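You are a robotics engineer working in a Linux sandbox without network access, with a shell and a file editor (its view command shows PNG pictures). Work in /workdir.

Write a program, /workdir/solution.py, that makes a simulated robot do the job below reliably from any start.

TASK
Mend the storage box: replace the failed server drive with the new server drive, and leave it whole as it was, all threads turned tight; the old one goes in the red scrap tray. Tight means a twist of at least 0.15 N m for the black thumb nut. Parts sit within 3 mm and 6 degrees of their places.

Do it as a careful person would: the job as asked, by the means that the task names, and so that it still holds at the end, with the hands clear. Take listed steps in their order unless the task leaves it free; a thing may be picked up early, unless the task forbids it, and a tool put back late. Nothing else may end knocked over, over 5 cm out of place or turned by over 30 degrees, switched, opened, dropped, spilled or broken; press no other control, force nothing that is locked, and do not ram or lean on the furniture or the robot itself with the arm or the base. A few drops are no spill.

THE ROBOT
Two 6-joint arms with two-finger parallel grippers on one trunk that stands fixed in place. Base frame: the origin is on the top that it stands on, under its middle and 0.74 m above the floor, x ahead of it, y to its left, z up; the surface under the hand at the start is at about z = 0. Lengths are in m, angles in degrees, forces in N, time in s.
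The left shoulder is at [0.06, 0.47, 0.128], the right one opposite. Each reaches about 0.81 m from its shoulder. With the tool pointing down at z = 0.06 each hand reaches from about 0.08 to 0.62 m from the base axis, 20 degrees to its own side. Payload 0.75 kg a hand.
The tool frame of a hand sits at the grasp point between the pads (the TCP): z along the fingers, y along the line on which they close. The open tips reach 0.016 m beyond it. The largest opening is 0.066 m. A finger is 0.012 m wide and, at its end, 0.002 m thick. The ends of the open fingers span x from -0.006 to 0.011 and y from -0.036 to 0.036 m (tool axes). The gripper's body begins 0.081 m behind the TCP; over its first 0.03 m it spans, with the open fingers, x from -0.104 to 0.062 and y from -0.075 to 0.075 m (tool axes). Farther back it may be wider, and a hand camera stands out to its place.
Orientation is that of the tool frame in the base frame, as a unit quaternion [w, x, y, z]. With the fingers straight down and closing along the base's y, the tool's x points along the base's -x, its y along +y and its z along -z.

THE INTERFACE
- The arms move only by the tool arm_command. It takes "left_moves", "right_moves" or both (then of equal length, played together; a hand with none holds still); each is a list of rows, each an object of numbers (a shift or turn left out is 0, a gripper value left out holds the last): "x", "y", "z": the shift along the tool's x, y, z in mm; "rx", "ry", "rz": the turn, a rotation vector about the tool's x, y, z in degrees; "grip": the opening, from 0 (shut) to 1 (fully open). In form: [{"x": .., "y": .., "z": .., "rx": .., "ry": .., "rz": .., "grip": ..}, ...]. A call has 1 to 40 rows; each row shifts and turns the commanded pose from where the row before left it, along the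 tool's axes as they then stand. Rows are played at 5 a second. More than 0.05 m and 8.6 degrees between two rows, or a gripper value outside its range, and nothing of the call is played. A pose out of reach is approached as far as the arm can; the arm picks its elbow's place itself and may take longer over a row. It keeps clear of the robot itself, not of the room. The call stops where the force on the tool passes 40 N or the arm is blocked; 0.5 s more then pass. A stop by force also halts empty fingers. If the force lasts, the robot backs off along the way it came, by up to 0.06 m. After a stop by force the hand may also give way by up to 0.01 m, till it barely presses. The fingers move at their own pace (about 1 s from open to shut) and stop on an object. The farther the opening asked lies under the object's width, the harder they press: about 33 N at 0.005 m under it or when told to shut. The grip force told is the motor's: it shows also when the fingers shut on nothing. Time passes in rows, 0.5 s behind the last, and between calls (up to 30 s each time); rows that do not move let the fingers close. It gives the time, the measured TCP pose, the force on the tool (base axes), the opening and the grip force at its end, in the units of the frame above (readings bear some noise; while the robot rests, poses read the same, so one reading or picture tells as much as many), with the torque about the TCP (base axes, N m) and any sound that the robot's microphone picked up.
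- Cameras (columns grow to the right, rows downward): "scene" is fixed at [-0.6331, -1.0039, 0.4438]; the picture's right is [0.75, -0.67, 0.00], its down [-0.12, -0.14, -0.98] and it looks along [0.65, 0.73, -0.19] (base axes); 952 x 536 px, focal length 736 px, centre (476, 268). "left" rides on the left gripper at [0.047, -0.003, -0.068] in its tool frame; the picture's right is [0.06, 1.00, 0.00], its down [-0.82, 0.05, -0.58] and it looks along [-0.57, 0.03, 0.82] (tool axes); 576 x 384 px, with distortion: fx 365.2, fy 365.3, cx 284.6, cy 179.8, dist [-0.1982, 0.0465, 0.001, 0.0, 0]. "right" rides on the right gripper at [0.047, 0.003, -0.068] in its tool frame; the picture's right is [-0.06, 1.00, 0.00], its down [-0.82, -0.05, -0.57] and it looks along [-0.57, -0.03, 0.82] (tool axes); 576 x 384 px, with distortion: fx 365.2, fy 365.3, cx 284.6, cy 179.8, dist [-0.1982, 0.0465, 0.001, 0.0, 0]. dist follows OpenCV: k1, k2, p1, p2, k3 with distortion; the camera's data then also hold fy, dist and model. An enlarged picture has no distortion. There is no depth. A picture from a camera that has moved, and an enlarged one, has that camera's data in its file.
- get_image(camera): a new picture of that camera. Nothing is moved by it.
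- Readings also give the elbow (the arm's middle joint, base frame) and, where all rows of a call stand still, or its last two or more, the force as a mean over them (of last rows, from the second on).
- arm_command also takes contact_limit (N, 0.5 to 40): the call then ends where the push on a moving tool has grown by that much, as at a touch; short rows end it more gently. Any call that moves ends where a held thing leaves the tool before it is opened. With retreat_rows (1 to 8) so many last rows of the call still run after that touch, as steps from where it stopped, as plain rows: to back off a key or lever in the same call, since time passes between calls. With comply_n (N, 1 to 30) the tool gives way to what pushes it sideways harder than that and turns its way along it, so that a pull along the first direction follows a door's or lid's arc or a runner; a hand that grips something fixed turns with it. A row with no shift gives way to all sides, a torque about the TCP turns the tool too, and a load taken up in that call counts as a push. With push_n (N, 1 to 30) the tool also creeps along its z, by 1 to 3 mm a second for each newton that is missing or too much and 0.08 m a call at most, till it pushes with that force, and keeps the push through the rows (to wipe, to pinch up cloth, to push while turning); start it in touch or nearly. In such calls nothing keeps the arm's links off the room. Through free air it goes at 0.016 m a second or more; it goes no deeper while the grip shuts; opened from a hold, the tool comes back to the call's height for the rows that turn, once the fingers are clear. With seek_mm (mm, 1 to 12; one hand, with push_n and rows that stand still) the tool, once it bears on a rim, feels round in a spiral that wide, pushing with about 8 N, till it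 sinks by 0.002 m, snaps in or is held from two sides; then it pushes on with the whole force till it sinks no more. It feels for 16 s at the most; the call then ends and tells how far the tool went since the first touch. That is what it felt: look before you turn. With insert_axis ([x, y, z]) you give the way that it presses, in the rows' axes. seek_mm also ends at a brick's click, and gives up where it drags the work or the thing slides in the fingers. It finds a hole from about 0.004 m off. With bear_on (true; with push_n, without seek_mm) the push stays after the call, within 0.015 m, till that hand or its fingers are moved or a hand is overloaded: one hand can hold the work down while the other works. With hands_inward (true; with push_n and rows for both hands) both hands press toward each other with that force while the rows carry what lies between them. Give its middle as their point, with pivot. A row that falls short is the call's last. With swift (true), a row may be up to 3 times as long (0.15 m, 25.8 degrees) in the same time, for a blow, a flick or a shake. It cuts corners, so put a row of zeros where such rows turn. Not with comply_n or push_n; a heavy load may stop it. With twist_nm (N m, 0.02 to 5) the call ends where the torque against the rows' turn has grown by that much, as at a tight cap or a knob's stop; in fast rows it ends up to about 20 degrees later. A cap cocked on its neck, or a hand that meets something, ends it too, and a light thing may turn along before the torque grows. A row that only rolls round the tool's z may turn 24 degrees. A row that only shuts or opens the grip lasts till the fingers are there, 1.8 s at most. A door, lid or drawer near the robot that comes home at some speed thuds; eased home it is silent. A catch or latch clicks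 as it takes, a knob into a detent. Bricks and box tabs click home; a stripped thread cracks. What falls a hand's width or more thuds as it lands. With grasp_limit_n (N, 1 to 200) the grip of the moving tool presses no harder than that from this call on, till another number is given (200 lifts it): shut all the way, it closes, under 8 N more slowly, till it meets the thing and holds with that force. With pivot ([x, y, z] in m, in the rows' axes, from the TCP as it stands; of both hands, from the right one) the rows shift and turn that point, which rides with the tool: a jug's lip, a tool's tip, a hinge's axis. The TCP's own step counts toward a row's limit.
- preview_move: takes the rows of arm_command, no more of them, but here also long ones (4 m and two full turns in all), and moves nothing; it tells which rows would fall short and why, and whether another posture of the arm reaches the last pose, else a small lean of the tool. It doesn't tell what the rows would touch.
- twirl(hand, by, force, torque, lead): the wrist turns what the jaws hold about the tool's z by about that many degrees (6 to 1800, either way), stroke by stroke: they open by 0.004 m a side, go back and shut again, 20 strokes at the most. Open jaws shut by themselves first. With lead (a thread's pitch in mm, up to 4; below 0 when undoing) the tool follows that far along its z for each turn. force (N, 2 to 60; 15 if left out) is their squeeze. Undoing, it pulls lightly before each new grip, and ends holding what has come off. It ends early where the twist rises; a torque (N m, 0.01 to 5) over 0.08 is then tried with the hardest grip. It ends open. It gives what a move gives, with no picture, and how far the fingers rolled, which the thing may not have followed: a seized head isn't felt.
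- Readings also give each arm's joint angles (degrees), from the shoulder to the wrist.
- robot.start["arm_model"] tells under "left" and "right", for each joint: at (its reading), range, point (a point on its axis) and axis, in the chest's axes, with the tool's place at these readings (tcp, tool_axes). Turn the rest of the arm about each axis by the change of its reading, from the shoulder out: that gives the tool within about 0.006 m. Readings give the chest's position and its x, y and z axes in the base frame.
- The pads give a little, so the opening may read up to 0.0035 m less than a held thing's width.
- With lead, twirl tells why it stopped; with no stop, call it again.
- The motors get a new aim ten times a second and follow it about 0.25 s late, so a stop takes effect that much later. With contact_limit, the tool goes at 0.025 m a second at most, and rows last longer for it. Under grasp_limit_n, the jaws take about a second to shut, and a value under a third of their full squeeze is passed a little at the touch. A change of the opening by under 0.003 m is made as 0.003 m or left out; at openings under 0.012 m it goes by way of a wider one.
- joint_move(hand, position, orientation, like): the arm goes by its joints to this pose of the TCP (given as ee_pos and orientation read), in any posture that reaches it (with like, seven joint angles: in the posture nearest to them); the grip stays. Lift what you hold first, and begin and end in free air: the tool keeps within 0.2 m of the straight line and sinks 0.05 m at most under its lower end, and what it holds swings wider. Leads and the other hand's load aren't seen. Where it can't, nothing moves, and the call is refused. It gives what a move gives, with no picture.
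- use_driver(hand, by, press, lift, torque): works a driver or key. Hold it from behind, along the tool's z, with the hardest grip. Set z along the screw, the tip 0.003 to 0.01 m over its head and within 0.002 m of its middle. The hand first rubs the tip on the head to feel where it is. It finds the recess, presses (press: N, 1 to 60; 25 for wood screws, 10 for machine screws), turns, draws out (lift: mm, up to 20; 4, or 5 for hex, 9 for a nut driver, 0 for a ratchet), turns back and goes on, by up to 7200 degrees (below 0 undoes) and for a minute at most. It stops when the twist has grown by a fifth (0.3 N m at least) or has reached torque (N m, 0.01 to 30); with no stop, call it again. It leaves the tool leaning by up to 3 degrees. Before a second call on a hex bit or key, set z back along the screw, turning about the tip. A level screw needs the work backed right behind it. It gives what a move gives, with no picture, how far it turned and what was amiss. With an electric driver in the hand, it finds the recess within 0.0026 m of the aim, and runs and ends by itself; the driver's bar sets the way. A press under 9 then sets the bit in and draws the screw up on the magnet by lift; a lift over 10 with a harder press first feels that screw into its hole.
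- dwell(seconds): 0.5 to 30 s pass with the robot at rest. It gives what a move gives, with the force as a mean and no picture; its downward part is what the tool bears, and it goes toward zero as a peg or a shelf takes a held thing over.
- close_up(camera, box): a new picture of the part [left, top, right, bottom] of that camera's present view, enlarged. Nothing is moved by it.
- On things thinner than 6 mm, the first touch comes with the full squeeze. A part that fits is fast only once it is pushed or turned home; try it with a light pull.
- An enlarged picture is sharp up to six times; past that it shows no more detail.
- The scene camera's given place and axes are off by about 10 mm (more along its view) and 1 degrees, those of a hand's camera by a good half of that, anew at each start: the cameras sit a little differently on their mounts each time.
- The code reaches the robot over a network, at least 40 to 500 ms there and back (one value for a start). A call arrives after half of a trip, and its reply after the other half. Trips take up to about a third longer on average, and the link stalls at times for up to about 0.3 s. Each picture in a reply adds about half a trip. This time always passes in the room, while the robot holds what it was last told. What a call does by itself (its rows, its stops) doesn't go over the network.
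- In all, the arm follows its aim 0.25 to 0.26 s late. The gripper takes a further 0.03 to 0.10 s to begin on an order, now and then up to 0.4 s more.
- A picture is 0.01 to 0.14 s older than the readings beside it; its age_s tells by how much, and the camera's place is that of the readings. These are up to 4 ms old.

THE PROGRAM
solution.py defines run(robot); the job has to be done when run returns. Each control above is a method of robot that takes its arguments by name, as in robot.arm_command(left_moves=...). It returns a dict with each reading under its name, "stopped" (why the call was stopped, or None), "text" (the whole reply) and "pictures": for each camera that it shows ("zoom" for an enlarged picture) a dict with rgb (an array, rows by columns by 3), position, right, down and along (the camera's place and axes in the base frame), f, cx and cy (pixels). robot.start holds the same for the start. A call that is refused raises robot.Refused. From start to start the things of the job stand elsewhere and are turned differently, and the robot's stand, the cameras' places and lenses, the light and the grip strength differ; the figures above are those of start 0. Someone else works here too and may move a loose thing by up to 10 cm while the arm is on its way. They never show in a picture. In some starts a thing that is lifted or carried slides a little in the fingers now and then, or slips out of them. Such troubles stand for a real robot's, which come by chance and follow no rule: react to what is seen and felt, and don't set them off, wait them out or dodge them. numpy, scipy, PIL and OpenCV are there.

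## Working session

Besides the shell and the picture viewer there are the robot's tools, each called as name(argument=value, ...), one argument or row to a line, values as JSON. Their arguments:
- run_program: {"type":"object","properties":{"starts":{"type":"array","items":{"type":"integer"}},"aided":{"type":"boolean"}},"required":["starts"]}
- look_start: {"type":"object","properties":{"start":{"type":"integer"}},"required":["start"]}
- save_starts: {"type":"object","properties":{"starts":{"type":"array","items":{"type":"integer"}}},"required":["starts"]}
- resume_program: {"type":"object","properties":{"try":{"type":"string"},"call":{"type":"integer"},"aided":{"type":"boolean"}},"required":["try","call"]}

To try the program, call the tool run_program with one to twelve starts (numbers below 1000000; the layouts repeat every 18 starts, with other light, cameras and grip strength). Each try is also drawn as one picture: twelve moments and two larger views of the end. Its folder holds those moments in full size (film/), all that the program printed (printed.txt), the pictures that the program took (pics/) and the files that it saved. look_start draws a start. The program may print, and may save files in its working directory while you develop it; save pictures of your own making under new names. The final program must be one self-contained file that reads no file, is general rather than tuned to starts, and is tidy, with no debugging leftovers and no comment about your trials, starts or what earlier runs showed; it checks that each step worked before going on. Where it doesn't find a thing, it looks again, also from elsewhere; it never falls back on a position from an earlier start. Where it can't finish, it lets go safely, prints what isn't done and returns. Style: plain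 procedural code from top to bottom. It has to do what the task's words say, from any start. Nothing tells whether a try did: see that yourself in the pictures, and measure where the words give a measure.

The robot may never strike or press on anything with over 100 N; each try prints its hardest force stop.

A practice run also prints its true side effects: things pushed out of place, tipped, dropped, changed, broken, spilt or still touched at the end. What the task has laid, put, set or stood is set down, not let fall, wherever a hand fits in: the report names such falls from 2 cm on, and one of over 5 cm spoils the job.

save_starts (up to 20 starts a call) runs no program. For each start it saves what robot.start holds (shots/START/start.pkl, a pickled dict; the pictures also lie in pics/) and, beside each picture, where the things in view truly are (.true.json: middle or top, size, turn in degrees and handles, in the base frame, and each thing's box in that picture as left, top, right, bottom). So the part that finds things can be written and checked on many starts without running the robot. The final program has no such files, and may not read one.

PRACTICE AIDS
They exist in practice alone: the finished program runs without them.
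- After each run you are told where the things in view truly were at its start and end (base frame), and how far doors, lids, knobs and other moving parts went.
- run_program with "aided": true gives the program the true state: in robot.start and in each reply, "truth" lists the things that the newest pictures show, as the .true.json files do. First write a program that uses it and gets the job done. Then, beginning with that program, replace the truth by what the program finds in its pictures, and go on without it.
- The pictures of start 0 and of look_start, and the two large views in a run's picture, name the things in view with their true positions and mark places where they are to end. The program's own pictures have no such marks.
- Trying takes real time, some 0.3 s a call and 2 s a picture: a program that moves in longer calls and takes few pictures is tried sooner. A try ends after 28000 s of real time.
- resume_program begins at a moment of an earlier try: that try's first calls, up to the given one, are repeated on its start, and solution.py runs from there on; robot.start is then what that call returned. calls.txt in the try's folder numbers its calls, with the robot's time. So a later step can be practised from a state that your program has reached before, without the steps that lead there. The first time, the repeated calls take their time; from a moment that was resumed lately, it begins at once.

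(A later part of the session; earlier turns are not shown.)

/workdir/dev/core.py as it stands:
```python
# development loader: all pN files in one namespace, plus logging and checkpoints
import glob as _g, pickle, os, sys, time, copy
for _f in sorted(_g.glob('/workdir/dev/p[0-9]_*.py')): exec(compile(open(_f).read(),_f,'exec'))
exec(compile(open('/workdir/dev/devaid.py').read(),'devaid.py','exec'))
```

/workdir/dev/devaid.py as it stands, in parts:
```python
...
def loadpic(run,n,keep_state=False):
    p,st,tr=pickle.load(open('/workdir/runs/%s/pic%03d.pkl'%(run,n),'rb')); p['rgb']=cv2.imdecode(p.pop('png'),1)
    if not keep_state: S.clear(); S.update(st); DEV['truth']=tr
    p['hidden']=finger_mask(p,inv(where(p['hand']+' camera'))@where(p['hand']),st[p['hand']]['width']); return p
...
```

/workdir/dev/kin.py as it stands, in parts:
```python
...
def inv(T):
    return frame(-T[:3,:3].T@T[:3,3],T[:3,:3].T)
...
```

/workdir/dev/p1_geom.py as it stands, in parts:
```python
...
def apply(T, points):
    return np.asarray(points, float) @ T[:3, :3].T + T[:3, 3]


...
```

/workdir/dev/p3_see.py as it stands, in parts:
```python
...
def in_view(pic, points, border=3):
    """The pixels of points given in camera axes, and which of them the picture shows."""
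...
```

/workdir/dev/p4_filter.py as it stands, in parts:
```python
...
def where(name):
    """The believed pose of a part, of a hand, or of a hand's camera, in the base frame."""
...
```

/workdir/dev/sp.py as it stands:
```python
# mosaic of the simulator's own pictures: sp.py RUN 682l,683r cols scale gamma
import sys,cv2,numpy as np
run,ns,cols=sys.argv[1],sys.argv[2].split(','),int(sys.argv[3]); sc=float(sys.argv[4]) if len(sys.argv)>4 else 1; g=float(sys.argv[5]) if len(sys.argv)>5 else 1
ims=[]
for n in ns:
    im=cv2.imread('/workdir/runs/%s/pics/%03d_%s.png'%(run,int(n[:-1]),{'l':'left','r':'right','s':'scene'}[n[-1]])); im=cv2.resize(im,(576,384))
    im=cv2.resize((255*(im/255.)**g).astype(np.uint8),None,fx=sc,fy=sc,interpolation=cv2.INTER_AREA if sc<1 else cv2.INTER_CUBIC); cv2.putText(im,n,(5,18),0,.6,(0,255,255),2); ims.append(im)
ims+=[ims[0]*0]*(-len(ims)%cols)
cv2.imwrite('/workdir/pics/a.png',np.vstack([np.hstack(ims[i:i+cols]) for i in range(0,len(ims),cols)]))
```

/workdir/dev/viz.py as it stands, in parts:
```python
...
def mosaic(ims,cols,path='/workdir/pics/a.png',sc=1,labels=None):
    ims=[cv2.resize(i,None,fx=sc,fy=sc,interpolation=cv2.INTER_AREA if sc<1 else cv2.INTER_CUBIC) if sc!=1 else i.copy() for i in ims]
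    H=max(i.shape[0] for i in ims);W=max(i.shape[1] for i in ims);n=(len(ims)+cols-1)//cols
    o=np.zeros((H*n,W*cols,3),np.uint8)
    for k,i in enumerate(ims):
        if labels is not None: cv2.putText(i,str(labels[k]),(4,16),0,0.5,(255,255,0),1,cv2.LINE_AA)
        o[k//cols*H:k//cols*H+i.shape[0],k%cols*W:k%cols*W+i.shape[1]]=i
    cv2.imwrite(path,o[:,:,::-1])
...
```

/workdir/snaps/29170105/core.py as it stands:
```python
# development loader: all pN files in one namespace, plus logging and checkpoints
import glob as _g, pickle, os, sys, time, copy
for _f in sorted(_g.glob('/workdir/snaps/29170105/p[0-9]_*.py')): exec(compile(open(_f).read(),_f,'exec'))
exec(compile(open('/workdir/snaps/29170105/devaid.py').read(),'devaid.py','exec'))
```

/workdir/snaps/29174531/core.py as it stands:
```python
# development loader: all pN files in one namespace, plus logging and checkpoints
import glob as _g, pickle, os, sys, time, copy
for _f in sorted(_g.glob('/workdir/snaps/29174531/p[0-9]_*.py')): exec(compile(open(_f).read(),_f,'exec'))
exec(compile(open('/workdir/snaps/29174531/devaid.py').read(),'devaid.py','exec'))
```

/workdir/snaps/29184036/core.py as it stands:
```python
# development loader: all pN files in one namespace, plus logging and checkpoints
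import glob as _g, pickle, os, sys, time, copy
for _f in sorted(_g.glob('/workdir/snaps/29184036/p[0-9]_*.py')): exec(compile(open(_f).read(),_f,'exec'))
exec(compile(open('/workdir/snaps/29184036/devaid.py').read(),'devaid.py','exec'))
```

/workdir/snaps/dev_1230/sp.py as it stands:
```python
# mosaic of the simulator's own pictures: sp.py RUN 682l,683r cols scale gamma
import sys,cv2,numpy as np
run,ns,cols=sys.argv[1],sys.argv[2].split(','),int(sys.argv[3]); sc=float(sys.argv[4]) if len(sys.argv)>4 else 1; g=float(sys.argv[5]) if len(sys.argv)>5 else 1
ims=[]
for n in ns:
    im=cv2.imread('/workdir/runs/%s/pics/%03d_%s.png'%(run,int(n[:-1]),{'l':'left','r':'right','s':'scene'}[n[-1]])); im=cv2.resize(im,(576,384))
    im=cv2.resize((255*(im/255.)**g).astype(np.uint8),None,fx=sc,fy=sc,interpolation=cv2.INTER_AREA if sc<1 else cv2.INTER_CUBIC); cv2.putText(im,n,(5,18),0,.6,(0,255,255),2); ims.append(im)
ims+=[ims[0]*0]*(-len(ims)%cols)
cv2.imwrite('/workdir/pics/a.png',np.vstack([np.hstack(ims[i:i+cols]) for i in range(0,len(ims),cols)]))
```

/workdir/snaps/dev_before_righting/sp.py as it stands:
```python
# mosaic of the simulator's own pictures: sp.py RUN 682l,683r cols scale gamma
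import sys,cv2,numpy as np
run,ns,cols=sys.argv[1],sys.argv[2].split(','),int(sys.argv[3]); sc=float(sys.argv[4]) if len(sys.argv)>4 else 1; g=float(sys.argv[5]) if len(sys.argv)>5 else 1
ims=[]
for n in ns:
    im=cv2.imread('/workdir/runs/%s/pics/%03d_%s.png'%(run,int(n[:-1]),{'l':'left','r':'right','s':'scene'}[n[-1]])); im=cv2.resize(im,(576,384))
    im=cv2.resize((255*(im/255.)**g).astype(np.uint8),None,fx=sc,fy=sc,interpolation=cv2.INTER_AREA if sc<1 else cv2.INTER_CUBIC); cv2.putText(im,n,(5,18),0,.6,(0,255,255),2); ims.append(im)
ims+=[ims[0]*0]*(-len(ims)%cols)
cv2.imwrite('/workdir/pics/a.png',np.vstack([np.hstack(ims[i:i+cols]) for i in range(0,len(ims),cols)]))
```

```bash
cd /workdir; grep -n -E "TROUBLE|FOUND|> (set_down|lay_aside|pick)|free_spot|travel right|line right|check_hold" runs/063_start126/trace.txt | cut -c1-170 | awk -F: '$1>150 && $1<400' | tail -32; python3 dev/sp.py 063_start126 2>&1 | tail -1; ls runs/063_start126 | head -30; cat dev/sh.py
```

```text
204: = free_spot left left nut -> (430 180 0 y0 t0)  #154
205: > set_down left left nut (430 180 0 y0 t0) #154
210:  = check_hold left nut . -> None off seat [  -3.3  293.5 -115.3   -1.2    0.9   76.2] #157
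224:  = travel right (102 -74 350 y-120 t5) -> None [ 2.7  1.3 -6.2] F[ 0.9 -5.7 -5. ] w66.0 #166
228:  = travel right (180 -69 221 y103 t0) -> None [-1.5  2.6 -1.2] F[ 0.   0.3 -0.7] w40.0 #168
231:  = line right (181 -70 193 y103 t0) -> None [-0.6  1.2 -1.9] F[1.  5.6 1.6] w40.0 #170
235:  = line right (181 -70 171 y103 t0) -> None [-0.6 -0.4  0.8] F[-0.4  1.1 -0.4] w40.0 #173
286: = line right (183 -69 199 y44 t1) -> None [ 0.4  0.9 -3. ] F[1.1 2.5 0.3] w21.2 #239
287: = free_spot right right nut -> (310 -660 0 y0 t0)  #239
288: > set_down right right nut (310 -660 0 y0 t0) #239
289:   = line right (183 -68 227 y45 t1) -> None [ 0.1 -1.3 -2.8] F[-0.6 -3.3 -2.8] w21.2 #240
292: TROUBLE the right nut has slipped out of the fingers ['unscrew', 'lay_aside', 'g', 'set_down', 'g', 'travel', 'swing', 'play', 'command', 'command']
295:   = line right (326 -629 146 y-158 t1) -> None [-1.2  0.2 -0.8] F[ 0.6 -1.4 -0.3] w8.0 #245
296:  = travel right (260 -460 320 y-177 t0) -> None [-1.9  0.3 -0.3] F[-1.8 -2.2  0.1] w66.0 #246
299:   = travel right (350 -633 222 y-0 t15) -> None [ 1.8  3.1 -2.6] F[-0.4  0.2 -1.3] w66.0 #247
300:   = travel right (205 -725 157 y-140 t25) -> None [1.  1.1 0.5] F[ 0.3  2.  -0.9] w66.0 #251
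301:   = travel right (252 -493 157 y120 t25) -> None [-1.1 -5.5 -1.4] F[ 0.9 -0.2  0.3] w66.0 #254
302:    = line right (251 -499 226 y120 t26) -> None [-0.5  0.3  0.4] F[-1.2 -1.2  0.1] w66.0 #257
303:    = line right (400 -765 157 y-60 t25) -> None [-0.6  0.2 -6. ] F[ 4.1 -3.8  1. ] w66.0 #259
304:   = travel right (400 -765 157 y-60 t25) -> None [-0.6  0.2 -6. ] F[ 4.1 -3.8  1. ] w66.0 #259
344:   FOUND right nut [p63 no t116/90 e231] [0.172, -0.491, 0.011]
345:   = travel right (247 -606 205 y120 t5) -> None [-2.5  0.6  1.7] F[-1.1  0.1 -1.2] w66.0 #262
346:   = travel right (383 -662 205 y20 t5) -> None [ 1.5  0.8 -3.7] F[ 2.6 -1.6  0.2] w66.0 #265
347:   = travel right (211 -823 161 y-120 t25) -> None [ 0.5 -0.7  0.4] F[-0.1  1.7 -1.6] w66.0 #269
348:   = travel right (284 -715 226 y-100 t15) -> None [-2.3 -0.6  2.6] F[-0.5  0.5 -0.3] w66.0 #272
370:   FOUND right nut [p71 no t116/90 e231] [0.172, -0.491, 0.011]
372:   = travel right (135 -861 204 y-160 t5) -> None [ 3.4  1.  -3.4] F[ 0.9  2.  -2.3] w66.0 #275
373:   = travel right (321 -836 204 y-0 t5) -> None [-2.9 -3.3 -0.8] F[-1.4 -0.6  0. ] w66.0 #278
374:   = travel right (203 -679 160 y100 t25) -> None [1.4 1.9 1.1] F[-0.6  1.1  0.8] w66.0 #281
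375:   = travel right (206 -925 204 y-100 t5) -> None [ 3.5  0.6 -3.4] F[-1.2  5.9 -1.6] w66.0 #284
IndexError: list index out of range
calls.txt
case063.pkl
case071.pkl
case079.pkl
case087.pkl
case119.pkl
case127.pkl
case135.pkl
case143.pkl
ck_13.pkl
ck_163.pkl
ck_243.pkl
ck_81.pkl
film
film.png
fit001.jpg
fit002.jpg
fit003.jpg
fit004.jpg
fit005.jpg
fit006.jpg
fit008.jpg
fit009.jpg
fit011.jpg
fit012.jpg
fit013.jpg
fit014.jpg
fit015.jpg
fit016.jpg
fit019.jpg
# usage: sh.py run n1,n2,... [cols] [scale] [gamma]   (fit overlays if n has an f suffix)
import sys
from core import *
from viz import mosaic
run=sys.argv[1]; L=sys.argv[2].split(','); cols=int(sys.argv[3]) if len(sys.argv)>3 else 3; sc=float(sys.argv[4]) if len(sys.argv)>4 else 1; g=float(sys.argv[5]) if len(sys.argv)>5 else 1
ims=[]
for n in L:
    if n.endswith('f'): im=cv2.imread('/workdir/runs/%s/fit%03d.jpg'%(run,int(n[:-1])))[:,:,::-1]
    elif n.endswith('m'): im=cv2.imread(sorted(__import__('glob').glob('/workdir/runs/%s/film/*'%run))[int(n[:-1])])[:,:,::-1]; im=cv2.resize(im,(576,int(576*im.shape[0]/im.shape[1])))
    else: im=loadpic(run,int(n))['rgb']
    ims.append((255*(im/255.)**g).astype(np.uint8))
mosaic(ims,cols,sc=sc,labels=L)
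```

```bash
cd /workdir/dev; cat p3_see.py p6_find.py
```

```text
# ---------------------------------------------------------------- matching models to pictures

def project(pic, points):
    x, y = points[..., 0] / points[..., 2], points[..., 1] / points[..., 2]
    if pic.get("dist") is not None:
        k1, k2, p1, p2 = pic["dist"][:4]
        r2 = x * x + y * y
        g = 1 + k1 * r2 + k2 * r2 * r2
        x, y = x * g + 2 * p1 * x * y + p2 * (r2 + 2 * x * x), y * g + p1 * (r2 + 2 * y * y) + 2 * p2 * x * y
    return np.stack([pic["f"] * x + pic["cx"], pic.get("fy", pic["f"]) * y + pic["cy"]], -1)


def in_view(pic, points, border=3):
    """The pixels of points given in camera axes, and which of them the picture shows."""
    ahead = (points[..., 2] > 0.02) & (np.hypot(points[..., 0], points[..., 1]) < 1.3 * points[..., 2])
    u = project(pic, np.where(ahead[..., None], points, [0, 0, 1.0]))
    size = np.array(pic["rgb"].shape[1::-1])
    seen = ahead & (u > border).all(-1) & (u < size - 1 - border).all(-1)
    u = np.clip(u, 0, size - 1)
    if "hidden" in pic:
        seen &= pic["hidden"][u[..., 1].astype(int), u[..., 0].astype(int)] == 0
    return u, seen


def cast(solids, eye, rays):
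    """Where rays from eye first meet the solids, with the number of the solid and the face that they meet."""
    reach, which, face = np.full(len(rays), np.inf), np.full(len(rays), -1), np.full(len(rays), -1)
    rays = np.where(np.abs(rays) < 1e-9, 1e-9, rays)
    for k, (_, g, _) in enumerate(solids):
        if len(g) == 6:
            a, b = (g[:3] - eye) / rays, (g[3:] - eye) / rays
            near = np.minimum(a, b)
            enter, leave, side = near.max(1), np.maximum(a, b).min(1), near.argmax(1)
        else:
            e = eye[:2] - g[:2]
            square, along = rays[:, 0]**2 + rays[:, 1]**2, rays[:, :2] @ e
            root = along * along - square * (e @ e - g[2]**2)
            half = np.sqrt(np.maximum(root, 0))
            a, b = (g[3] - eye[2]) / rays[:, 2], (g[4] - eye[2]) / rays[:, 2]
            cap, wall = np.minimum(a, b), (-along - half) / square
            enter, side = np.maximum(cap, wall), np.where(cap > wall, 2, 3)
            leave = np.where(root > 0, np.minimum(np.maximum(a, b), (half - along) / square), -np.inf)
        hit = (enter < leave) & (enter > 0) & (enter < reach)
        reach[hit], which[hit], face[hit] = enter[hit], k, side[hit]
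    return reach, which, face


def tones(solids):
    return np.array([TONE[colour] for _, _, colour in solids] + [TONE["table"]])


def outline(solids, eye, focal):
    """Points about five pixels apart along all edges of the solids, and their directions."""
    points, ways = [], []

    def count(middle, length, least):
        return int(np.clip(length * focal / max(np.linalg.norm(middle - eye), 0.04) / 5, least, 150))

    def add_line(p, q):
        n = count((p + q) / 2, np.linalg.norm(q - p), 1)
        points.append(p + np.outer((np.arange(n) + 0.5) / n, q - p))
        ways.append(np.tile(unit(q - p), (n, 1)))

    for kind, g, _ in solids:
        if kind == "box":
            for a, i, j in itertools.product(range(3), (0, 3), (0, 3)):
                p = g[:3].copy()
                p[a - 1], p[a - 2] = g[(a - 1) % 3 + i], g[(a - 2) % 3 + j]
                add_line(p, p + np.eye(3)[a] * (g[a + 3] - g[a]))
        for z in {"cylinder": g[3:], "disc": g[4:]}.get(kind, ()):
            t = np.linspace(0, 2 * np.pi, count(np.r_[g[:2], z], 8 * g[2], 10), endpoint=False)
            points.append(np.c_[g[0] + g[2] * np.cos(t), g[1] + g[2] * np.sin(t), 0 * t + z])
            ways.append(np.c_[-np.sin(t), np.cos(t), 0 * t])
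        if kind == "cylinder":
            e = eye[:2] - g[:2]
            for s in (1, -1):
                t = np.arctan2(e[1], e[0]) + s * np.arccos(min(1, g[2] / np.linalg.norm(e)))
                flank = g[:2] + g[2] * np.array([np.cos(t), np.sin(t)])
                add_line(np.r_[flank, g[3]], np.r_[flank, g[4]])
    return np.vstack(points), np.vstack(ways)


def pixels(pic, T, points, ways):
    """The pixels of edge points, and the directions across the edges."""
    u = project(pic, apply(T, points))
    t = unit(project(pic, apply(T, points + 1e-4 * ways)) - u)
    return u, np.c_[-t[:, 1], t[:, 0]]


def visible_edges(pic, solids, T, others):
    """The edge points that should show, with the sense of their contrast and their weight."""
    eye = inv(T)[:3, 3]
    points, ways = outline(solids, eye, pic["f"])
    seen = in_view(pic, apply(T, points))[1]
    points, ways = points[seen], ways[seen]
    Q = apply(T, points)
    across = np.c_[pixels(pic, T, points, ways)[1], 0 * Q[:, 0]] * Q[:, 2:] * 1.2 / pic["f"]
    rays = np.vstack([Q, Q - across, Q + across])
    reach, which, face = cast(solids, eye, rays @ T[:3, :3])
    tone = tones(solids)[which]
    for more, pose in others:
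        reach2, which, face2 = cast(more, inv(pose)[:3, 3], rays @ pose[:3, :3])
        hit = reach2 < reach
        reach[hit], tone[hit], face[hit] = reach2[hit], tones(more)[which[hit]], face2[hit] + 10
    depth = (np.minimum(reach, 99).reshape(3, -1) - 1) * np.linalg.norm(Q, axis=1)
    contrast, face = np.diff(tone.reshape(3, -1)[1:], axis=0)[0], face.reshape(3, -1)
    keep = (depth[0] > -0.0003) & ((contrast != 0) | (face[1] != face[2]) | (np.abs(depth[1] - depth[2]) > 0.004))
    weight = np.where(contrast != 0, 1, 0.3) * np.linalg.norm(np.cross(ways, unit(points - eye)), axis=1)
    return points[keep], ways[keep], (np.sign(contrast) * (np.abs(contrast) > 0.33))[keep], weight[keep]


def edge_strength(pic, u, normals, sense, reach):
    """The strength of an edge at each half pixel along the normals."""
    if "channels" not in pic:
        r, g, b = cv2.split(cv2.GaussianBlur(pic["rgb"].astype(np.float32), (0, 0), 0.7))
        pic["channels"] = np.dstack([0.299 * r + 0.587 * g + 0.114 * b, g - (r + b) / 2, 0.7 * (r - b)])
    steps = np.arange(-reach - 1, reach + 1.01, 0.5)
    profile = 0
    for along in (-1.5, 0, 1.5):
        start = u + along * np.c_[normals[:, 1], -normals[:, 0]]
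        xy = (start[:, None] + steps[None, :, None] * normals[:, None]).astype(np.float32)
        profile = profile + cv2.remap(pic["channels"], xy, None, cv2.INTER_CUBIC, borderMode=cv2.BORDER_REPLICATE) / 3
    slope = profile[:, 2:] - profile[:, :-2]
    return steps[1:-1], np.linalg.norm(slope, axis=2) * (slope[..., 0] * sense[:, None] >= 0)


def edge_candidates(pic, u, normals, sense, reach):
    """The places and the worth of the four strongest edges along each normal."""
    steps, strength = edge_strength(pic, u, normals, sense, reach)
    a, b, c = strength[:, :-2], strength[:, 1:-1], strength[:, 2:]
    peak = np.where((b > a) & (b >= c) & (b > 2.5), b, 0)
    place = steps[1:-1] + 0.25 * (a - c) / np.minimum(a - 2 * b + c, -1e-6)
    best = np.argsort(-peak, axis=1)[:, :4]
    peak, place = np.take_along_axis(peak, best, 1), np.take_along_axis(place, best, 1)
    return np.where(peak > 0, place, 0), peak**2 / (peak**2 + 64)


def edge_jacobian(pic, T, points, normals, centre):
    u = project(pic, apply(T, points))
    moved = [project(pic, apply(T @ nudge(e, centre), points)) for e in np.eye(6) * 1e-3]
    return u, ((np.array(moved) - u) * normals).sum(2).T * 1e3


def coarse_match(pic, edges, T, centre, doubt):
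    """Of many poses that the doubt allows, the one whose edges best meet those of the picture."""
    points, ways, sense, weight = edges
    u, normals = pixels(pic, T, points, ways)
    J = edge_jacobian(pic, T, points, normals, centre)[1] @ np.linalg.cholesky(doubt)
    _, spread, axes = np.linalg.svd(J / np.sqrt(len(J)), full_matrices=False)
    reach = int(min(4 * np.linalg.norm(spread) + 4, 90))
    steps, strength = edge_strength(pic, u, normals, sense, reach)
    strength = (strength**2 / (strength**2 + 150)).astype(np.float32)
    rng, rows = np.random.default_rng(0), np.arange(len(u))
    best, scatter = np.zeros((1, 6)), np.full(6, 1.3)
    for blur in np.geomspace(max(spread[0] / 4, 1.5), 1.2, 4):
        smooth = cv2.GaussianBlur(strength, (int(blur * 6) * 2 + 1, 1), blur * 2) * weight[:, None]
        tries = np.vstack([best, best[rng.integers(len(best), size=2500)] + rng.normal(size=(2500, 6)) * scatter @ axes])
        column = np.clip(np.round((tries @ J.T - steps[0]) * 2).astype(int), 0, len(steps) - 1)
        worth = smooth[rows, column].sum(1) * (1 - 0.004 * (tries**2).sum(1))
        best, scatter = tries[np.argsort(-worth)[:25]], np.minimum(0.8, 1.2 * blur / (spread + 1e-6))
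    return T @ nudge(np.linalg.cholesky(doubt) @ best[0], centre)


def match(pic, edges_at, expected, centre, doubt):
    """Fit a model's edges to a picture, starting from its expected pose in camera axes."""
    T, prior = expected, np.linalg.inv(doubt)
    edges = edges_at(T)
    if len(edges[0]) < 12:
        return None
    T = coarse_match(pic, edges, T, centre, doubt)
    for reach, width in ((8, 2.5), (4, 1.3), (3, 0.7)):
        points, ways, sense, weight = edges_at(T)
        if len(points) < 12:
            return None
        start, normals = pixels(pic, T, points, ways)
        places, worth = edge_candidates(pic, start, normals, sense, reach)
        for _ in range(5):
            u, J = edge_jacobian(pic, T, points, normals, centre)
            miss = places - ((u - start) * normals).sum(1)[:, None]
            chance = worth * np.exp(-0.5 * (miss / width)**2)
            share = chance / (chance.sum(1, keepdims=True) + 0.15) * weight[:, None] / (6 * width**2)
            info, pull = (J.T * share.sum(1)) @ J, J.T @ (share * miss).sum(1)
            step = np.linalg.solve(info + prior, pull - prior @ offset(expected, T, centre))
            last, T = T, T @ nudge(step, centre)
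    good = chance.max(1) > 0.15
    telling = weight[:, None] * J[:, :2]**2  # how much each point tells of the place along the model's x and y
    spare = 2 * telling.max(0) + 1e-9
    return {"pose": last, "info": info, "pull": pull, "score": good @ weight / weight.sum(), "count": good @ weight,
            "pixels": u, "good": good,
            "each way": ((good @ telling + spare) / (telling.sum(0) + spare)).min()}


def finger_edges(pic, T, width):
    points, ways, sense = [], [], []
    for s in (1, -1):
        corners = FINGER * [1, s, 1] + [0, s * width / 2, 0]
        for p, q, shares in zip(corners, corners[1:], ((0.3, 0.95, 30), (0.2, 0.8, 8), (0.05, 0.95, 40))):
            points.append(p + np.outer(np.linspace(*shares), q - p))
            ways.append(np.tile(unit(q - p), (shares[2], 1)))
            sense.append(np.full(shares[2], s))
    points, ways, sense = np.vstack(points), np.vstack(ways), np.concatenate(sense)
    seen = in_view({k: v for k, v in pic.items() if k != "hidden"}, apply(T, points))[1]
    return points[seen], ways[seen], sense[seen], np.ones(seen.sum())


def finger_mask(pic, T, width):
    mask = np.zeros(pic["rgb"].shape[:2], np.uint8)
    corners = np.vstack([FINGER, KNUCKLE, FINGER[:1]])
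    rim = np.vstack([np.linspace(p, q, 12) for p, q in zip(corners, corners[1:])])
    for s in (1, -1):
        Q = apply(T, rim * [1, s, 1] + [0, s * width / 2, 0])
        Q[:, 2] = np.maximum(Q[:, 2], np.hypot(Q[:, 0], Q[:, 1]) / 1.5)
        cv2.fillPoly(mask, [np.round(project(pic, Q)).astype(np.int32)], 1)
    grow = 2 * int(pic["f"] / 73) + 1
    return cv2.dilate(mask, np.ones((grow, grow), np.uint8))



# ---------------------------------------------------------------- finding things by their colours

def colours(pic):
    """Which pixels have which colour; the black fingers give the measure for cast and brightness."""
    if "colours" not in pic:
        smooth = cv2.GaussianBlur(pic["rgb"].astype(np.float32), (0, 0), 1.2)
        r, g, b = cv2.split(np.log((smooth + 6) / (S[pic["hand"]]["black"] + 6)))
        green, warm, bright = g - (r + b) / 2, r - b, np.exp((r + g + b) / 3)
        table = (green > 0.075) & (green < 0.35) & (np.abs(warm + 0.07) < 0.2) & (bright > 1.3)
        plain = (np.abs(warm) < 0.25) & ~table
        pic["colours"] = {"table": table, "dark": plain & (bright < 2.2), "light": plain & (bright > 1.9),
                          "red": (r - g > 0.4) & (g - b < 0.25), "orange": (r - g > 0.2) & (g - b > 0.25),
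                          "blue": warm < -0.35, "grey": plain,
                          "bare": table & (green > 0.65 * np.percentile(np.r_[green[table], 0.15], 70))}
    return pic["colours"]


def count_colour(pics, points, colour):
    """For each point, how many pictures show it and how many of them show the colour there."""
    views, votes = np.zeros(points.shape[:-1], np.float32), np.zeros(points.shape[:-1], np.float32)
    for pic in pics:
        u, seen = in_view(pic, apply(pic["eye"], points))
        views += seen
        votes += seen & colours(pic)[colour][u[..., 1].round().astype(int), u[..., 0].round().astype(int)]
    return views, votes


def level(z, cell):
    x, y = np.meshgrid(np.arange(AREA[0, 0], AREA[1, 0], cell), np.arange(AREA[0, 1], AREA[1, 1], cell))
    return np.dstack([x, y, np.full(x.shape, z)])


def patches(solids):
    """The coloured patches that solids show from above: colour, height, and points with weights for and against."""
    corners = np.vstack([bounds(solid) for solid in solids])
    x, y = np.meshgrid(*[np.arange(a - 0.016, b + 0.016, 0.002) for a, b in zip(corners.min(0)[:2], corners.max(0)[:2])])
    which = cast(solids, np.array([0, 0, 1000.0]), np.c_[x.ravel(), y.ravel(), np.full(x.size, -1000.0)])[1].reshape(x.shape)
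    looks = [(solid[2], round(bounds(solid)[1, 2], 3)) for solid in solids]
    found = []
    for colour, z in sorted(set(looks)):
        own = np.array([look == (colour, z) for look in looks] + [False])[which]
        strange = np.array([look[0] != colour for look in looks] + [True])[which]
        inside, outside = [a & (cv2.dilate(b.astype(np.uint8), np.ones((15, 15))) > 0) for a, b in ((own, strange), (strange, own))]
        if outside.any() and cv2.erode(own.astype(np.uint8), np.ones((2, 2))).sum() > 60:
            use = inside | outside
            found.append((colour, z, np.c_[x[use], y[use]], (inside / inside.sum() - outside / outside.sum())[use]))
    return found


def search(solids, pics, foot, cell=0.004):
    """The likeliest upright poses of the solids, standing at the height foot, each with its worth from 0 to 1."""
    layers = []
    for colour, z, points, weights in patches(solids):
        views, votes = count_colour(pics, level(foot + z, cell), colour)
        layers.append((votes / (views + min(2, len(pics) / 8)), points, weights))
    yaws, ground, worth = np.arange(-180, 0, 4), level(foot, cell), []
    for yaw in yaws:
        product = 1
        for shares, points, weights in layers:
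            cells = np.round(points @ rot([0, 0, yaw])[:2, :2].T / cell).astype(int)
            half = np.abs(cells).max()
            kernel = np.zeros((2 * half + 1, 2 * half + 1), np.float32)
            np.add.at(kernel, (cells[:, 1] + half, cells[:, 0] + half), weights)
            product = product * np.maximum(cv2.filter2D(shares, -1, kernel), 0.02)
        worth.append(product**(1 / len(layers)))
    worth, best = np.array(worth), []
    for _ in range(5):
        k, i, j = np.unravel_index(worth.argmax(), worth.shape)
        best.append((worth[k, i, j], flat(*ground[i, j, :2], yaws[k], foot)))
        alike = np.abs((yaws - yaws[k] + 90) % 180 - 90) < 30
        worth[alike[:, None, None] & (np.linalg.norm(ground - ground[i, j], axis=2) < 0.05)] = 0
    return best


def review(pics, name=None, least=0.7):
    """Go through earlier pictures with what is known now; gives the number of the part's edge points that matched."""
    matched = 0
    for pic in pics:
        note_joints(pic["hand"], pic["q"])
        found = name and see(pic, name, least)
        matched += found["count"] if found else 0
        pic["eye"] = inv(where(pic["hand"] + " camera"))
    take_reply(S["reply"])
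    return matched


def shown(pic, name):
    """The share of a part that lies in a picture."""
    return in_view(pic, apply(pic["eye"] @ where(name), lattice(assembly(name), 0.02)))[1].mean()


def identify(name, pics, feet):
    """Enter a loose part at the pose, out of those that its colours suggest, at which its edges match best."""
    if name not in S["parts"]:
        put(name, flat(9, 9, -90), FIXED)
    start = best = (40, S["x"], S["P"], S["parts"][name])
    last = where(name)
    taken = [where(n)[:3, 3] for n in S["parts"] if n != name and n.split()[0:2].count("drive") + (n in NUTS)]
    poses = sorted((found for foot in feet for found in search(assembly(name), pics, foot)), key=lambda found: -found[0])
    for worth, pose in poses[:5]:
        if worth < max(0.05, 0.5 * poses[0][0]) or any(np.linalg.norm(pose[:3, 3] - place) < 0.015 for place in taken):
            continue
        S["x"], S["P"] = start[1].copy(), start[2].copy()
        put(name, pose @ flat(0, 0, 180 * (pose[:3, 0] @ last[:3, 0] < 0)), [6, 6, 0.5, 0.2, 0.2, 4])
        matched = review(sorted(pics, key=lambda pic: -shown(pic, name)), name)
        if matched > best[0]:
            best = (matched, S["x"], S["P"], S["parts"][name])
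    S["x"], S["P"], S["parts"][name] = best[1:]
    review(pics)
    return best is not start


def label_votes(name, side, pics):
    """How many more pictures show print on one of a drive's broad faces than show it plain and dark; far ones count less."""
    face, votes = [[0.008 * side, y, z] for y in np.linspace(-0.026, 0.026, 14) for z in np.linspace(0.06, 0.092, 9)], 0
    for pic in pics:
        (u, seen), eye = in_view(pic, apply(pic["eye"] @ where(name), face)), inv(pic["eye"] @ where(name))[:3, 3]
        if side * unit(eye)[0] > 0.25 and seen.mean() > 0.6:
            shades = np.log((pic["rgb"][tuple(u[seen, ::-1].round().astype(int).T)] + 6.0) / (S[pic["hand"]]["black"] + 6))
            contrast = np.ptp(np.percentile(shades, [25, 75], axis=0), axis=0).max()
            vote = 1 if contrast > 0.4 else -1 if contrast < 0.25 and np.median(shades) < 0.5 else 0
            votes += vote * (1 if np.linalg.norm(eye) < 0.38 else 0.4)
    return votes


def survey_heights(pics, known):
    """The height up to which the room over each cell may be taken: a line of sight to the table proves room free."""
    heights = np.full(level(0, CELL).shape[:2], HIGHEST, np.float32)
    for z in np.linspace(HIGHEST - 0.02, 0, 14):
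        (views, sure), (_, likely) = (count_colour(pics, level(z, CELL), colour) for colour in ("bare", "table"))
        heights[(sure >= np.clip(views / 3, 1, 2)) | (likely >= np.maximum(0.6 * views, 3))] = z
    heights[heights > 0.17] = HIGHEST  # the top of something tall and thin comes out too low
    heights = np.pad(cv2.medianBlur(heights, 3)[1:-1, 1:-1], 1, constant_values=HIGHEST)
    rows = np.flatnonzero((heights == 0).sum(1) > 20)
    heights[:rows[0] + 5] = heights[rows[-1] - 4:] = 0.001  # beside the table there is air, but nothing to stand on
    for hand in SIDE:  # an arm hides the table round its own foot
        out = np.linalg.norm(level(0, CELL)[..., :2] - shoulder(hand)[:2], axis=2)
        heights = np.minimum(heights, np.select([out < 0.07, out < 0.16], [0.17, 0.02], HIGHEST)).astype(np.float32)
    for name, rim in known.items():
        covered = stamp(np.zeros_like(heights), MODEL[name], where(name))
        heights[widened(covered, rim) > 0] = 0
    return heights


def stamp(heights, solids, T):
    """Raise a map of heights to the solids."""
    for solid in solids:
        corners = apply(T, list(itertools.product(*bounds(solid).T)))
        cover = np.zeros_like(heights)
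        hull = cv2.convexHull(np.round((corners[:, :2] - AREA[0]) / CELL).astype(np.int32))
        heights = np.maximum(heights, cv2.fillConvexPoly(cover, hull, float(corners[:, 2].max())))
    return heights


def widened(heights, rim):
    size = 2 * round(rim / CELL) + 1
    return cv2.dilate(heights, cv2.getStructuringElement(cv2.MORPH_ELLIPSE, (size, size)))
```

```bash
cd /workdir/dev; export OMP_NUM_THREADS=1; cat t_surv.py | head -40; sed -n 1,140p devaid.py
```

```text
# survey-level search offline: t_surv.py run:firstcasepic ...   -> map of gains, pics/a.png
import sys,glob,time
from core import *
import core
from viz import mosaic
def load_survey(run,n):
    name,eyes,poses,st,t=pickle.load(open('/workdir/runs/%s/case%03d.pkl'%(run,n),'rb'))
    pics=[];ts=[];n-=name in NUTS
    for k in range(n-24,n):
        pics.append(loadpic(run,k)); ts+=truth(TRUE[name][0])
    ref=[loadpic(run,k) for k in range(5,29)]
    S.clear(); S.update(st); S['survey']=ref
    for p in pics+ref: note_joints(p['hand'],p['q']); p['eye']=inv(where(p['hand']+' camera'))
    others=[where(o)[:3,3] for o in NUTS if o!=name]
    ts=[t for t in ts if name not in NUTS or np.linalg.norm(t['centre']-others[0])>0.03]
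    return name,pics,(ts[-1] if ts else None),len(ts)
if __name__=='__main__':
  ims=[]
  for a in sys.argv[1:]:
    run,n=a.split(':'); name,pics,t,k=load_survey(run,int(n)); views=[evidence(p,name,b) for p,b in zip(pics,S['survey'])]
    looks=skin(MODEL[name])[2]
    g=np.array([sum(vote(v,apply(v[0],level(z,0.005).reshape(-1,3))[:,None],np.unique(looks)).max(1) for v in views).reshape(level(z,0.005).shape[:2]) for z in np.arange(0.008,0.22,0.016)])
    im=np.dstack([np.clip(g.max(0)*60,0,255),np.clip(g[0]*60,0,255),np.clip(terrain(0,[name])*1500+60*(terrain(0,[name])>0),0,255)]).astype(np.uint8)
    if t: cv2.circle(im,tuple(int(x) for x in (np.array(t['centre'][:2])-AREA[0])/0.005),8,(255,255,255))
    z,i,j=np.unravel_index(g.argmax(),g.shape)
    print(a,name,t and t['centre'],'in',k,'peak %.1f'%g.max(),level(0.008+z*0.016,0.005)[i,j]*1000)
    ims.append(cv2.resize(im.transpose(1,0,2)[::-1,::-1].copy(),None,fx=1.5,fy=1.5))
  mosaic(ims,2,sc=1,labels=sys.argv[1:])
np.set_printoptions(precision=1,suppress=True,linewidth=200)
import traceback
DEV=dict(n=0,calls=0,truth={},base='',time=0,depth=0,live=False)
def trace(*a):
    if DEV['live']:
        with open('trace.txt','a') as f: print(' '*DEV['depth']+'',*a,file=f)
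    else: print(*a)
class Spy:
    def __init__(s,r): s.r=r; s.start=r.start; s.Refused=r.Refused; note_truth(r.start); DEV['live']=True
    def __getattr__(s,k):
        f=getattr(s.r,k)
        def g(**kw):
            r=f(**kw); DEV['calls']+=1; note_truth(r)
            if 'time' in r:
                DEV['time']=r['time']
                extra=r['text'].split('chest axes')[1].split('\n',1)[1:]
                if r.get('stopped'): trace('[%d STOPPED] %s'%(DEV['calls'],r['stopped']))
                if extra and 'mean' not in extra[0][:40] and 'head pan' not in extra[0][:40] or extra and 'heard' in extra[0]: trace('[%d %s] %s'%(DEV['calls'],k,extra[0].replace('\n',' | ')[:330]))
            return r
        return g
def note_truth(r):
    if r.get('truth'): DEV['truth']=r['truth']
HEAVY=('robot','reply','heights','survey')
def state(full=False):
    st={k:v for k,v in S.items() if k not in(('robot','reply','survey') if full else HEAVY)}
    for h in SIDE:
        if h in st and not full: st[h]={k:v for k,v in st[h].items() if k!='lens'}
        elif h in st and 'lens' in st[h]: st[h]=dict(st[h],lens={k:v for k,v in st[h]['lens'].items() if k not in('channels','colours','fits')})
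    return copy.deepcopy(st)
def checkpoint(tag):
    take_reply(S['robot'].dwell(seconds=0.5))
    pickle.dump((state(True),dict(DEV)),open('ck_%d.pkl'%DEV['calls'],'wb')); trace('CHECKPOINT',tag,'call',DEV['calls'],'time',DEV['time'])
def restore(robot,run,call):
    st,dv=pickle.load(open('/workdir/runs/%s/ck_%d.pkl'%(run,call),'rb')); S.clear(); S.update(st); DEV.update(dv); DEV['n']=0; DEV['calls']=call; DEV['depth']=0
    if robot is not None: S['robot']=Spy(robot); take_reply(robot.start)
    else: DEV['live']=False
_picture=picture
def picture(hand,box=None):
    pic=_picture(hand,box); DEV['n']+=1; pic['n']=DEV['n']
    p={k:v for k,v in pic.items() if k not in('rgb','hidden','colours','channels')}; p['png']=cv2.imencode('.png',pic['rgb'])[1]
    pickle.dump((p,state(),DEV['truth']),open('pic%03d.pkl'%DEV['n'],'wb')); return pic
def loadpic(run,n,keep_state=False):
    p,st,tr=pickle.load(open('/workdir/runs/%s/pic%03d.pkl'%(run,n),'rb')); p['rgb']=cv2.imdecode(p.pop('png'),1)
    if not keep_state: S.clear(); S.update(st); DEV['truth']=tr
    p['hidden']=finger_mask(p,inv(where(p['hand']+' camera'))@where(p['hand']),st[p['hand']]['width']); return p
_match=match
def match(*a):
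    DEV['last']=f=_match(*a); return f
_measure=measure
def measure(pic,name,edges_at,centre,least,each=0):
    T=inv(where(pic['hand']+' camera'))@where(name); r=_measure(pic,name,edges_at,centre,least,each); f=DEV['last']
    if f is None: trace('pic',pic.get('n'),name,'no edges')
    else:
        trace('pic',pic.get('n'),pic['hand'][0],name,'%.2f n%d e%.2f'%(f['score'],f['count'],f['each way']),offset(T,f['pose'],centre),'' if r else 'REJECTED')
        pic.setdefault('fits',{})[name]=f
        if DEV['live']: cv2.imwrite('fit%03d.jpg'%pic['n'],overlay(pic)[:,:,::-1])
    return r
def overlay(pic,sc=1,g=1):
    im=cv2.resize((255*(pic['rgb']/255.)**g).astype(np.uint8),None,fx=sc,fy=sc,interpolation=cv2.INTER_CUBIC)
    for f in pic.get('fits',{}).values():
        for u,ok in zip(f['pixels'],f['good']):
            cv2.circle(im,tuple(int(a) for a in np.round(((u+.5)*sc-.5)*4)),3,(0,255,0) if ok else (255,0,255),-1,cv2.LINE_AA,2)
    return im
def truth(name):
    return [t for t in DEV['truth'] if name in t['name'] and 'centre' in t]
def spread(name):
    k=S['block'][name]; return np.sqrt(S['P'][k,k])
def brief(a):
    if isinstance(a,np.ndarray) and a.shape==(4,4): return '(%.0f %.0f %.0f y%.0f t%.0f)'%(*a[:3,3]*1000,heading(a),np.degrees(np.arccos(min(1,abs(a[2,2])))))
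    if isinstance(a,(str,bool,int,np.bool_)) or a is None: return str(a)
    if isinstance(a,float): return '%.4g'%a
    if isinstance(a,tuple) and len(a)<4: return ' '.join(map(brief,a))
    if isinstance(a,np.ndarray) and a.size<7: return str(a)
    return '.'
def logged(name,after=None):
    f=globals()[name]
    def g(*a,**k):
        if not DEV['live']: return f(*a,**k)
        if not after: trace('>',name,*map(brief,a),'#%d'%DEV['calls'])
        DEV['depth']+=1
        try: r=f(*a,**k)
        finally: DEV['depth']-=1
        if after: trace('=',name,*[brief(x) for x in a[:2]],'->',brief(r),after(*a),'#%d'%DEV['calls'])
        return r
    globals()[name]=g
def feel(h): return 'F%s w%.1f'%(np.array(S['reply'][h+'_contact_force']),S[h]['width']*1000)
for _n in 'locate pick unplug hold_down set_down fetch watch reach_for let_go confirm_seat identify survey free_hands start_nut'.split(): logged(_n)
logged('travel',lambda h,T,*a:str(gap(where(h),T)[:3])+' '+feel(h))
logged('line',lambda h,T,*a:str(gap(where(h),T)[:3])+' '+feel(h))
logged('settle',lambda h,G,*a:str(gap(where(h),G())))
logged('feel_about',lambda h,T,*a:str(gap(where(h),T))+' '+feel(h))
logged('comes_off',lambda h:feel(h))
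logged('close_on',lambda h,n:feel(h))
logged('choose_grasp',lambda *a:'')
logged('free_spot',lambda *a:'')
logged('check_hold',lambda n,*a:'off seat '+str(off_seat(n)) if n in S['seat'] else '')
def save_ck(): pickle.dump((state(True),dict(DEV)),open('ck_%d.pkl'%DEV['calls'],'wb'))
def wrap_step(k,title,step):
    def g(*args):
        trace('==== STEP',k,title,'#%d t%.0f'%(DEV['calls'],DEV['time'])); DEV['step']=k
        try: step(*args)
        except Exception as e:
            if not isinstance(e,(Trouble,S['robot'].Refused)): print('BUG',traceback.format_exc()[-700:])
            print('step',k,'#%d'%DEV['calls'],end=' '); trace('TROUBLE',e,[f.name for f in traceback.extract_tb(e.__traceback__)][1:]); compare('trouble'); save_ck(); raise
        if title: compare('step'); save_ck(); trace('CHECKPOINT call',DEV['calls'])
    return g
STEPS=[(t,wrap_step(k,t,f),*a) for k,(t,f,*a) in enumerate(STEPS)]
job=run
def run_steps(first=0,last=99):
    for title,step,*args in STEPS[first:last]:
        if not attempt(step,*args): return print('gave up',title)

TRUE={'chassis':('chassis',.0785),'hood':('hood',.056),'bridge':('bridge',.009),'bar':('clamp bar',.007),'tray':('tray',.0175),'old drive':('failed',.05),'new drive':('new server',.05),'left nut':('thumb',.0075),'right nut':('thumb',.0075)}
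def compare(tag):
    r=S['robot'].get_image(camera='scene'); cv2.imwrite('scene%04d_%s.jpg'%(DEV['calls'],tag),r['pictures']['scene']['rgb'][:,:,::-1]); out=[]
    for n,(key,z) in TRUE.items():
        if n in S['parts'] and truth(key):
            c=apply(where(n),[0,0,z]); t=min(truth(key),key=lambda t:np.linalg.norm(t['centre']-c)); d=(c-t['centre'])*1000
            out.append('%s%s%s'%(n,np.round(d).astype(int),' TILT%d'%t['tilt'] if t['tilt']>3 else '')+(' at %s'%t['centre'] if np.abs(d).max()>14 else ''))
    trace('TRUTH',tag,' '.join(out))
def nuts_true(tag):
    S['robot'].get_image(camera='scene')
    print(tag,[(t['name'][-8:],t['centre'],t.get('turn'),t.get('yaw'),t['tilt']) for t in truth('thumb')+truth('hood')])
def exp_nuts(robot):
    begin(Spy(robot)); run_steps(0,2); nuts_true('start'); print(truth('thumb')[0])
    for n in NUTS: attempt(screw_on,n); nuts_true('tightened original '+n)
    for n in NUTS: attempt(unscrew,n)
    for n in NUTS[::-1]: attempt(screw_on,n); nuts_true('refitted '+n)
    for n in NUTS:
        h=reach_for_nut(n,0); grip_nut(h,n,0); r=[]
        for k in range(14): r.append(round(float(turn_nut(h,n,-10,2)),2))
        print('undo',n,r); set_grip(h,0.04); line(h,raised(where(h),0.04),8); nuts_true('undone')
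    free_hands()

# ---- injected drops (practice only): DEV['drop'] = rows of carrying left before the fingers let go
_command=command
def command(hand,rows,free=True,**o):
    if riders(hand) and DEV.get('drop') is not None and len(rows)>2 and DEV.get('dropname',riders(hand)[0]) in riders(hand):
        k=DEV['drop']; DEV['drop']-=len(rows)-2
        if DEV['drop']<0:
```

```bash
cd /workdir/dev; export OMP_NUM_THREADS=1; cat > t_where.py <<'E'
# t_where.py RUN first last x y z : the pictures that have this point in view, marked
import sys
from core import *
from viz import mosaic
run=sys.argv[1]; P=np.array(sys.argv[4:7],float); ims=[];L=[]
for n in range(int(sys.argv[2]),int(sys.argv[3])+1):
    p=loadpic(run,n); u,seen=in_view(p,apply(inv(where(p['hand']+' camera')),P[None]))
    if seen[0]:
        im=(255*(p['rgb']/255.)**0.7).astype(np.uint8); cv2.circle(im,tuple(int(x) for x in u[0]),25,(255,0,0),1); ims.append(cv2.resize(im,(432,288))); L.append(str(n))
print(L); mosaic(ims[:9],3,sc=1,labels=L[:9])
E
python3 t_where.py 063_start126 55 150 0.172 -0.491 0.011; python3 t_surv.py 063_start126:119; cp ../pics/a.png ../pics/b.png;  python3 t_where.py 063_start126 55 150 0.172 -0.491 0.011
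```

```text
['55', '56', '57', '58', '59', '60', '61', '62', '64', '68', '76', '84', '100', '103', '106', '109', '113', '114', '130', '138', '144', '146', '148', '150']
063_start126:119 right nut [0.172, -0.491, 0.011] in 24 peak 6.1 [ 180. -490.    8.]
['55', '56', '57', '58', '59', '60', '61', '62', '64', '68', '76', '84', '100', '103', '106', '109', '113', '114', '130', '138', '144', '146', '148', '150']
```

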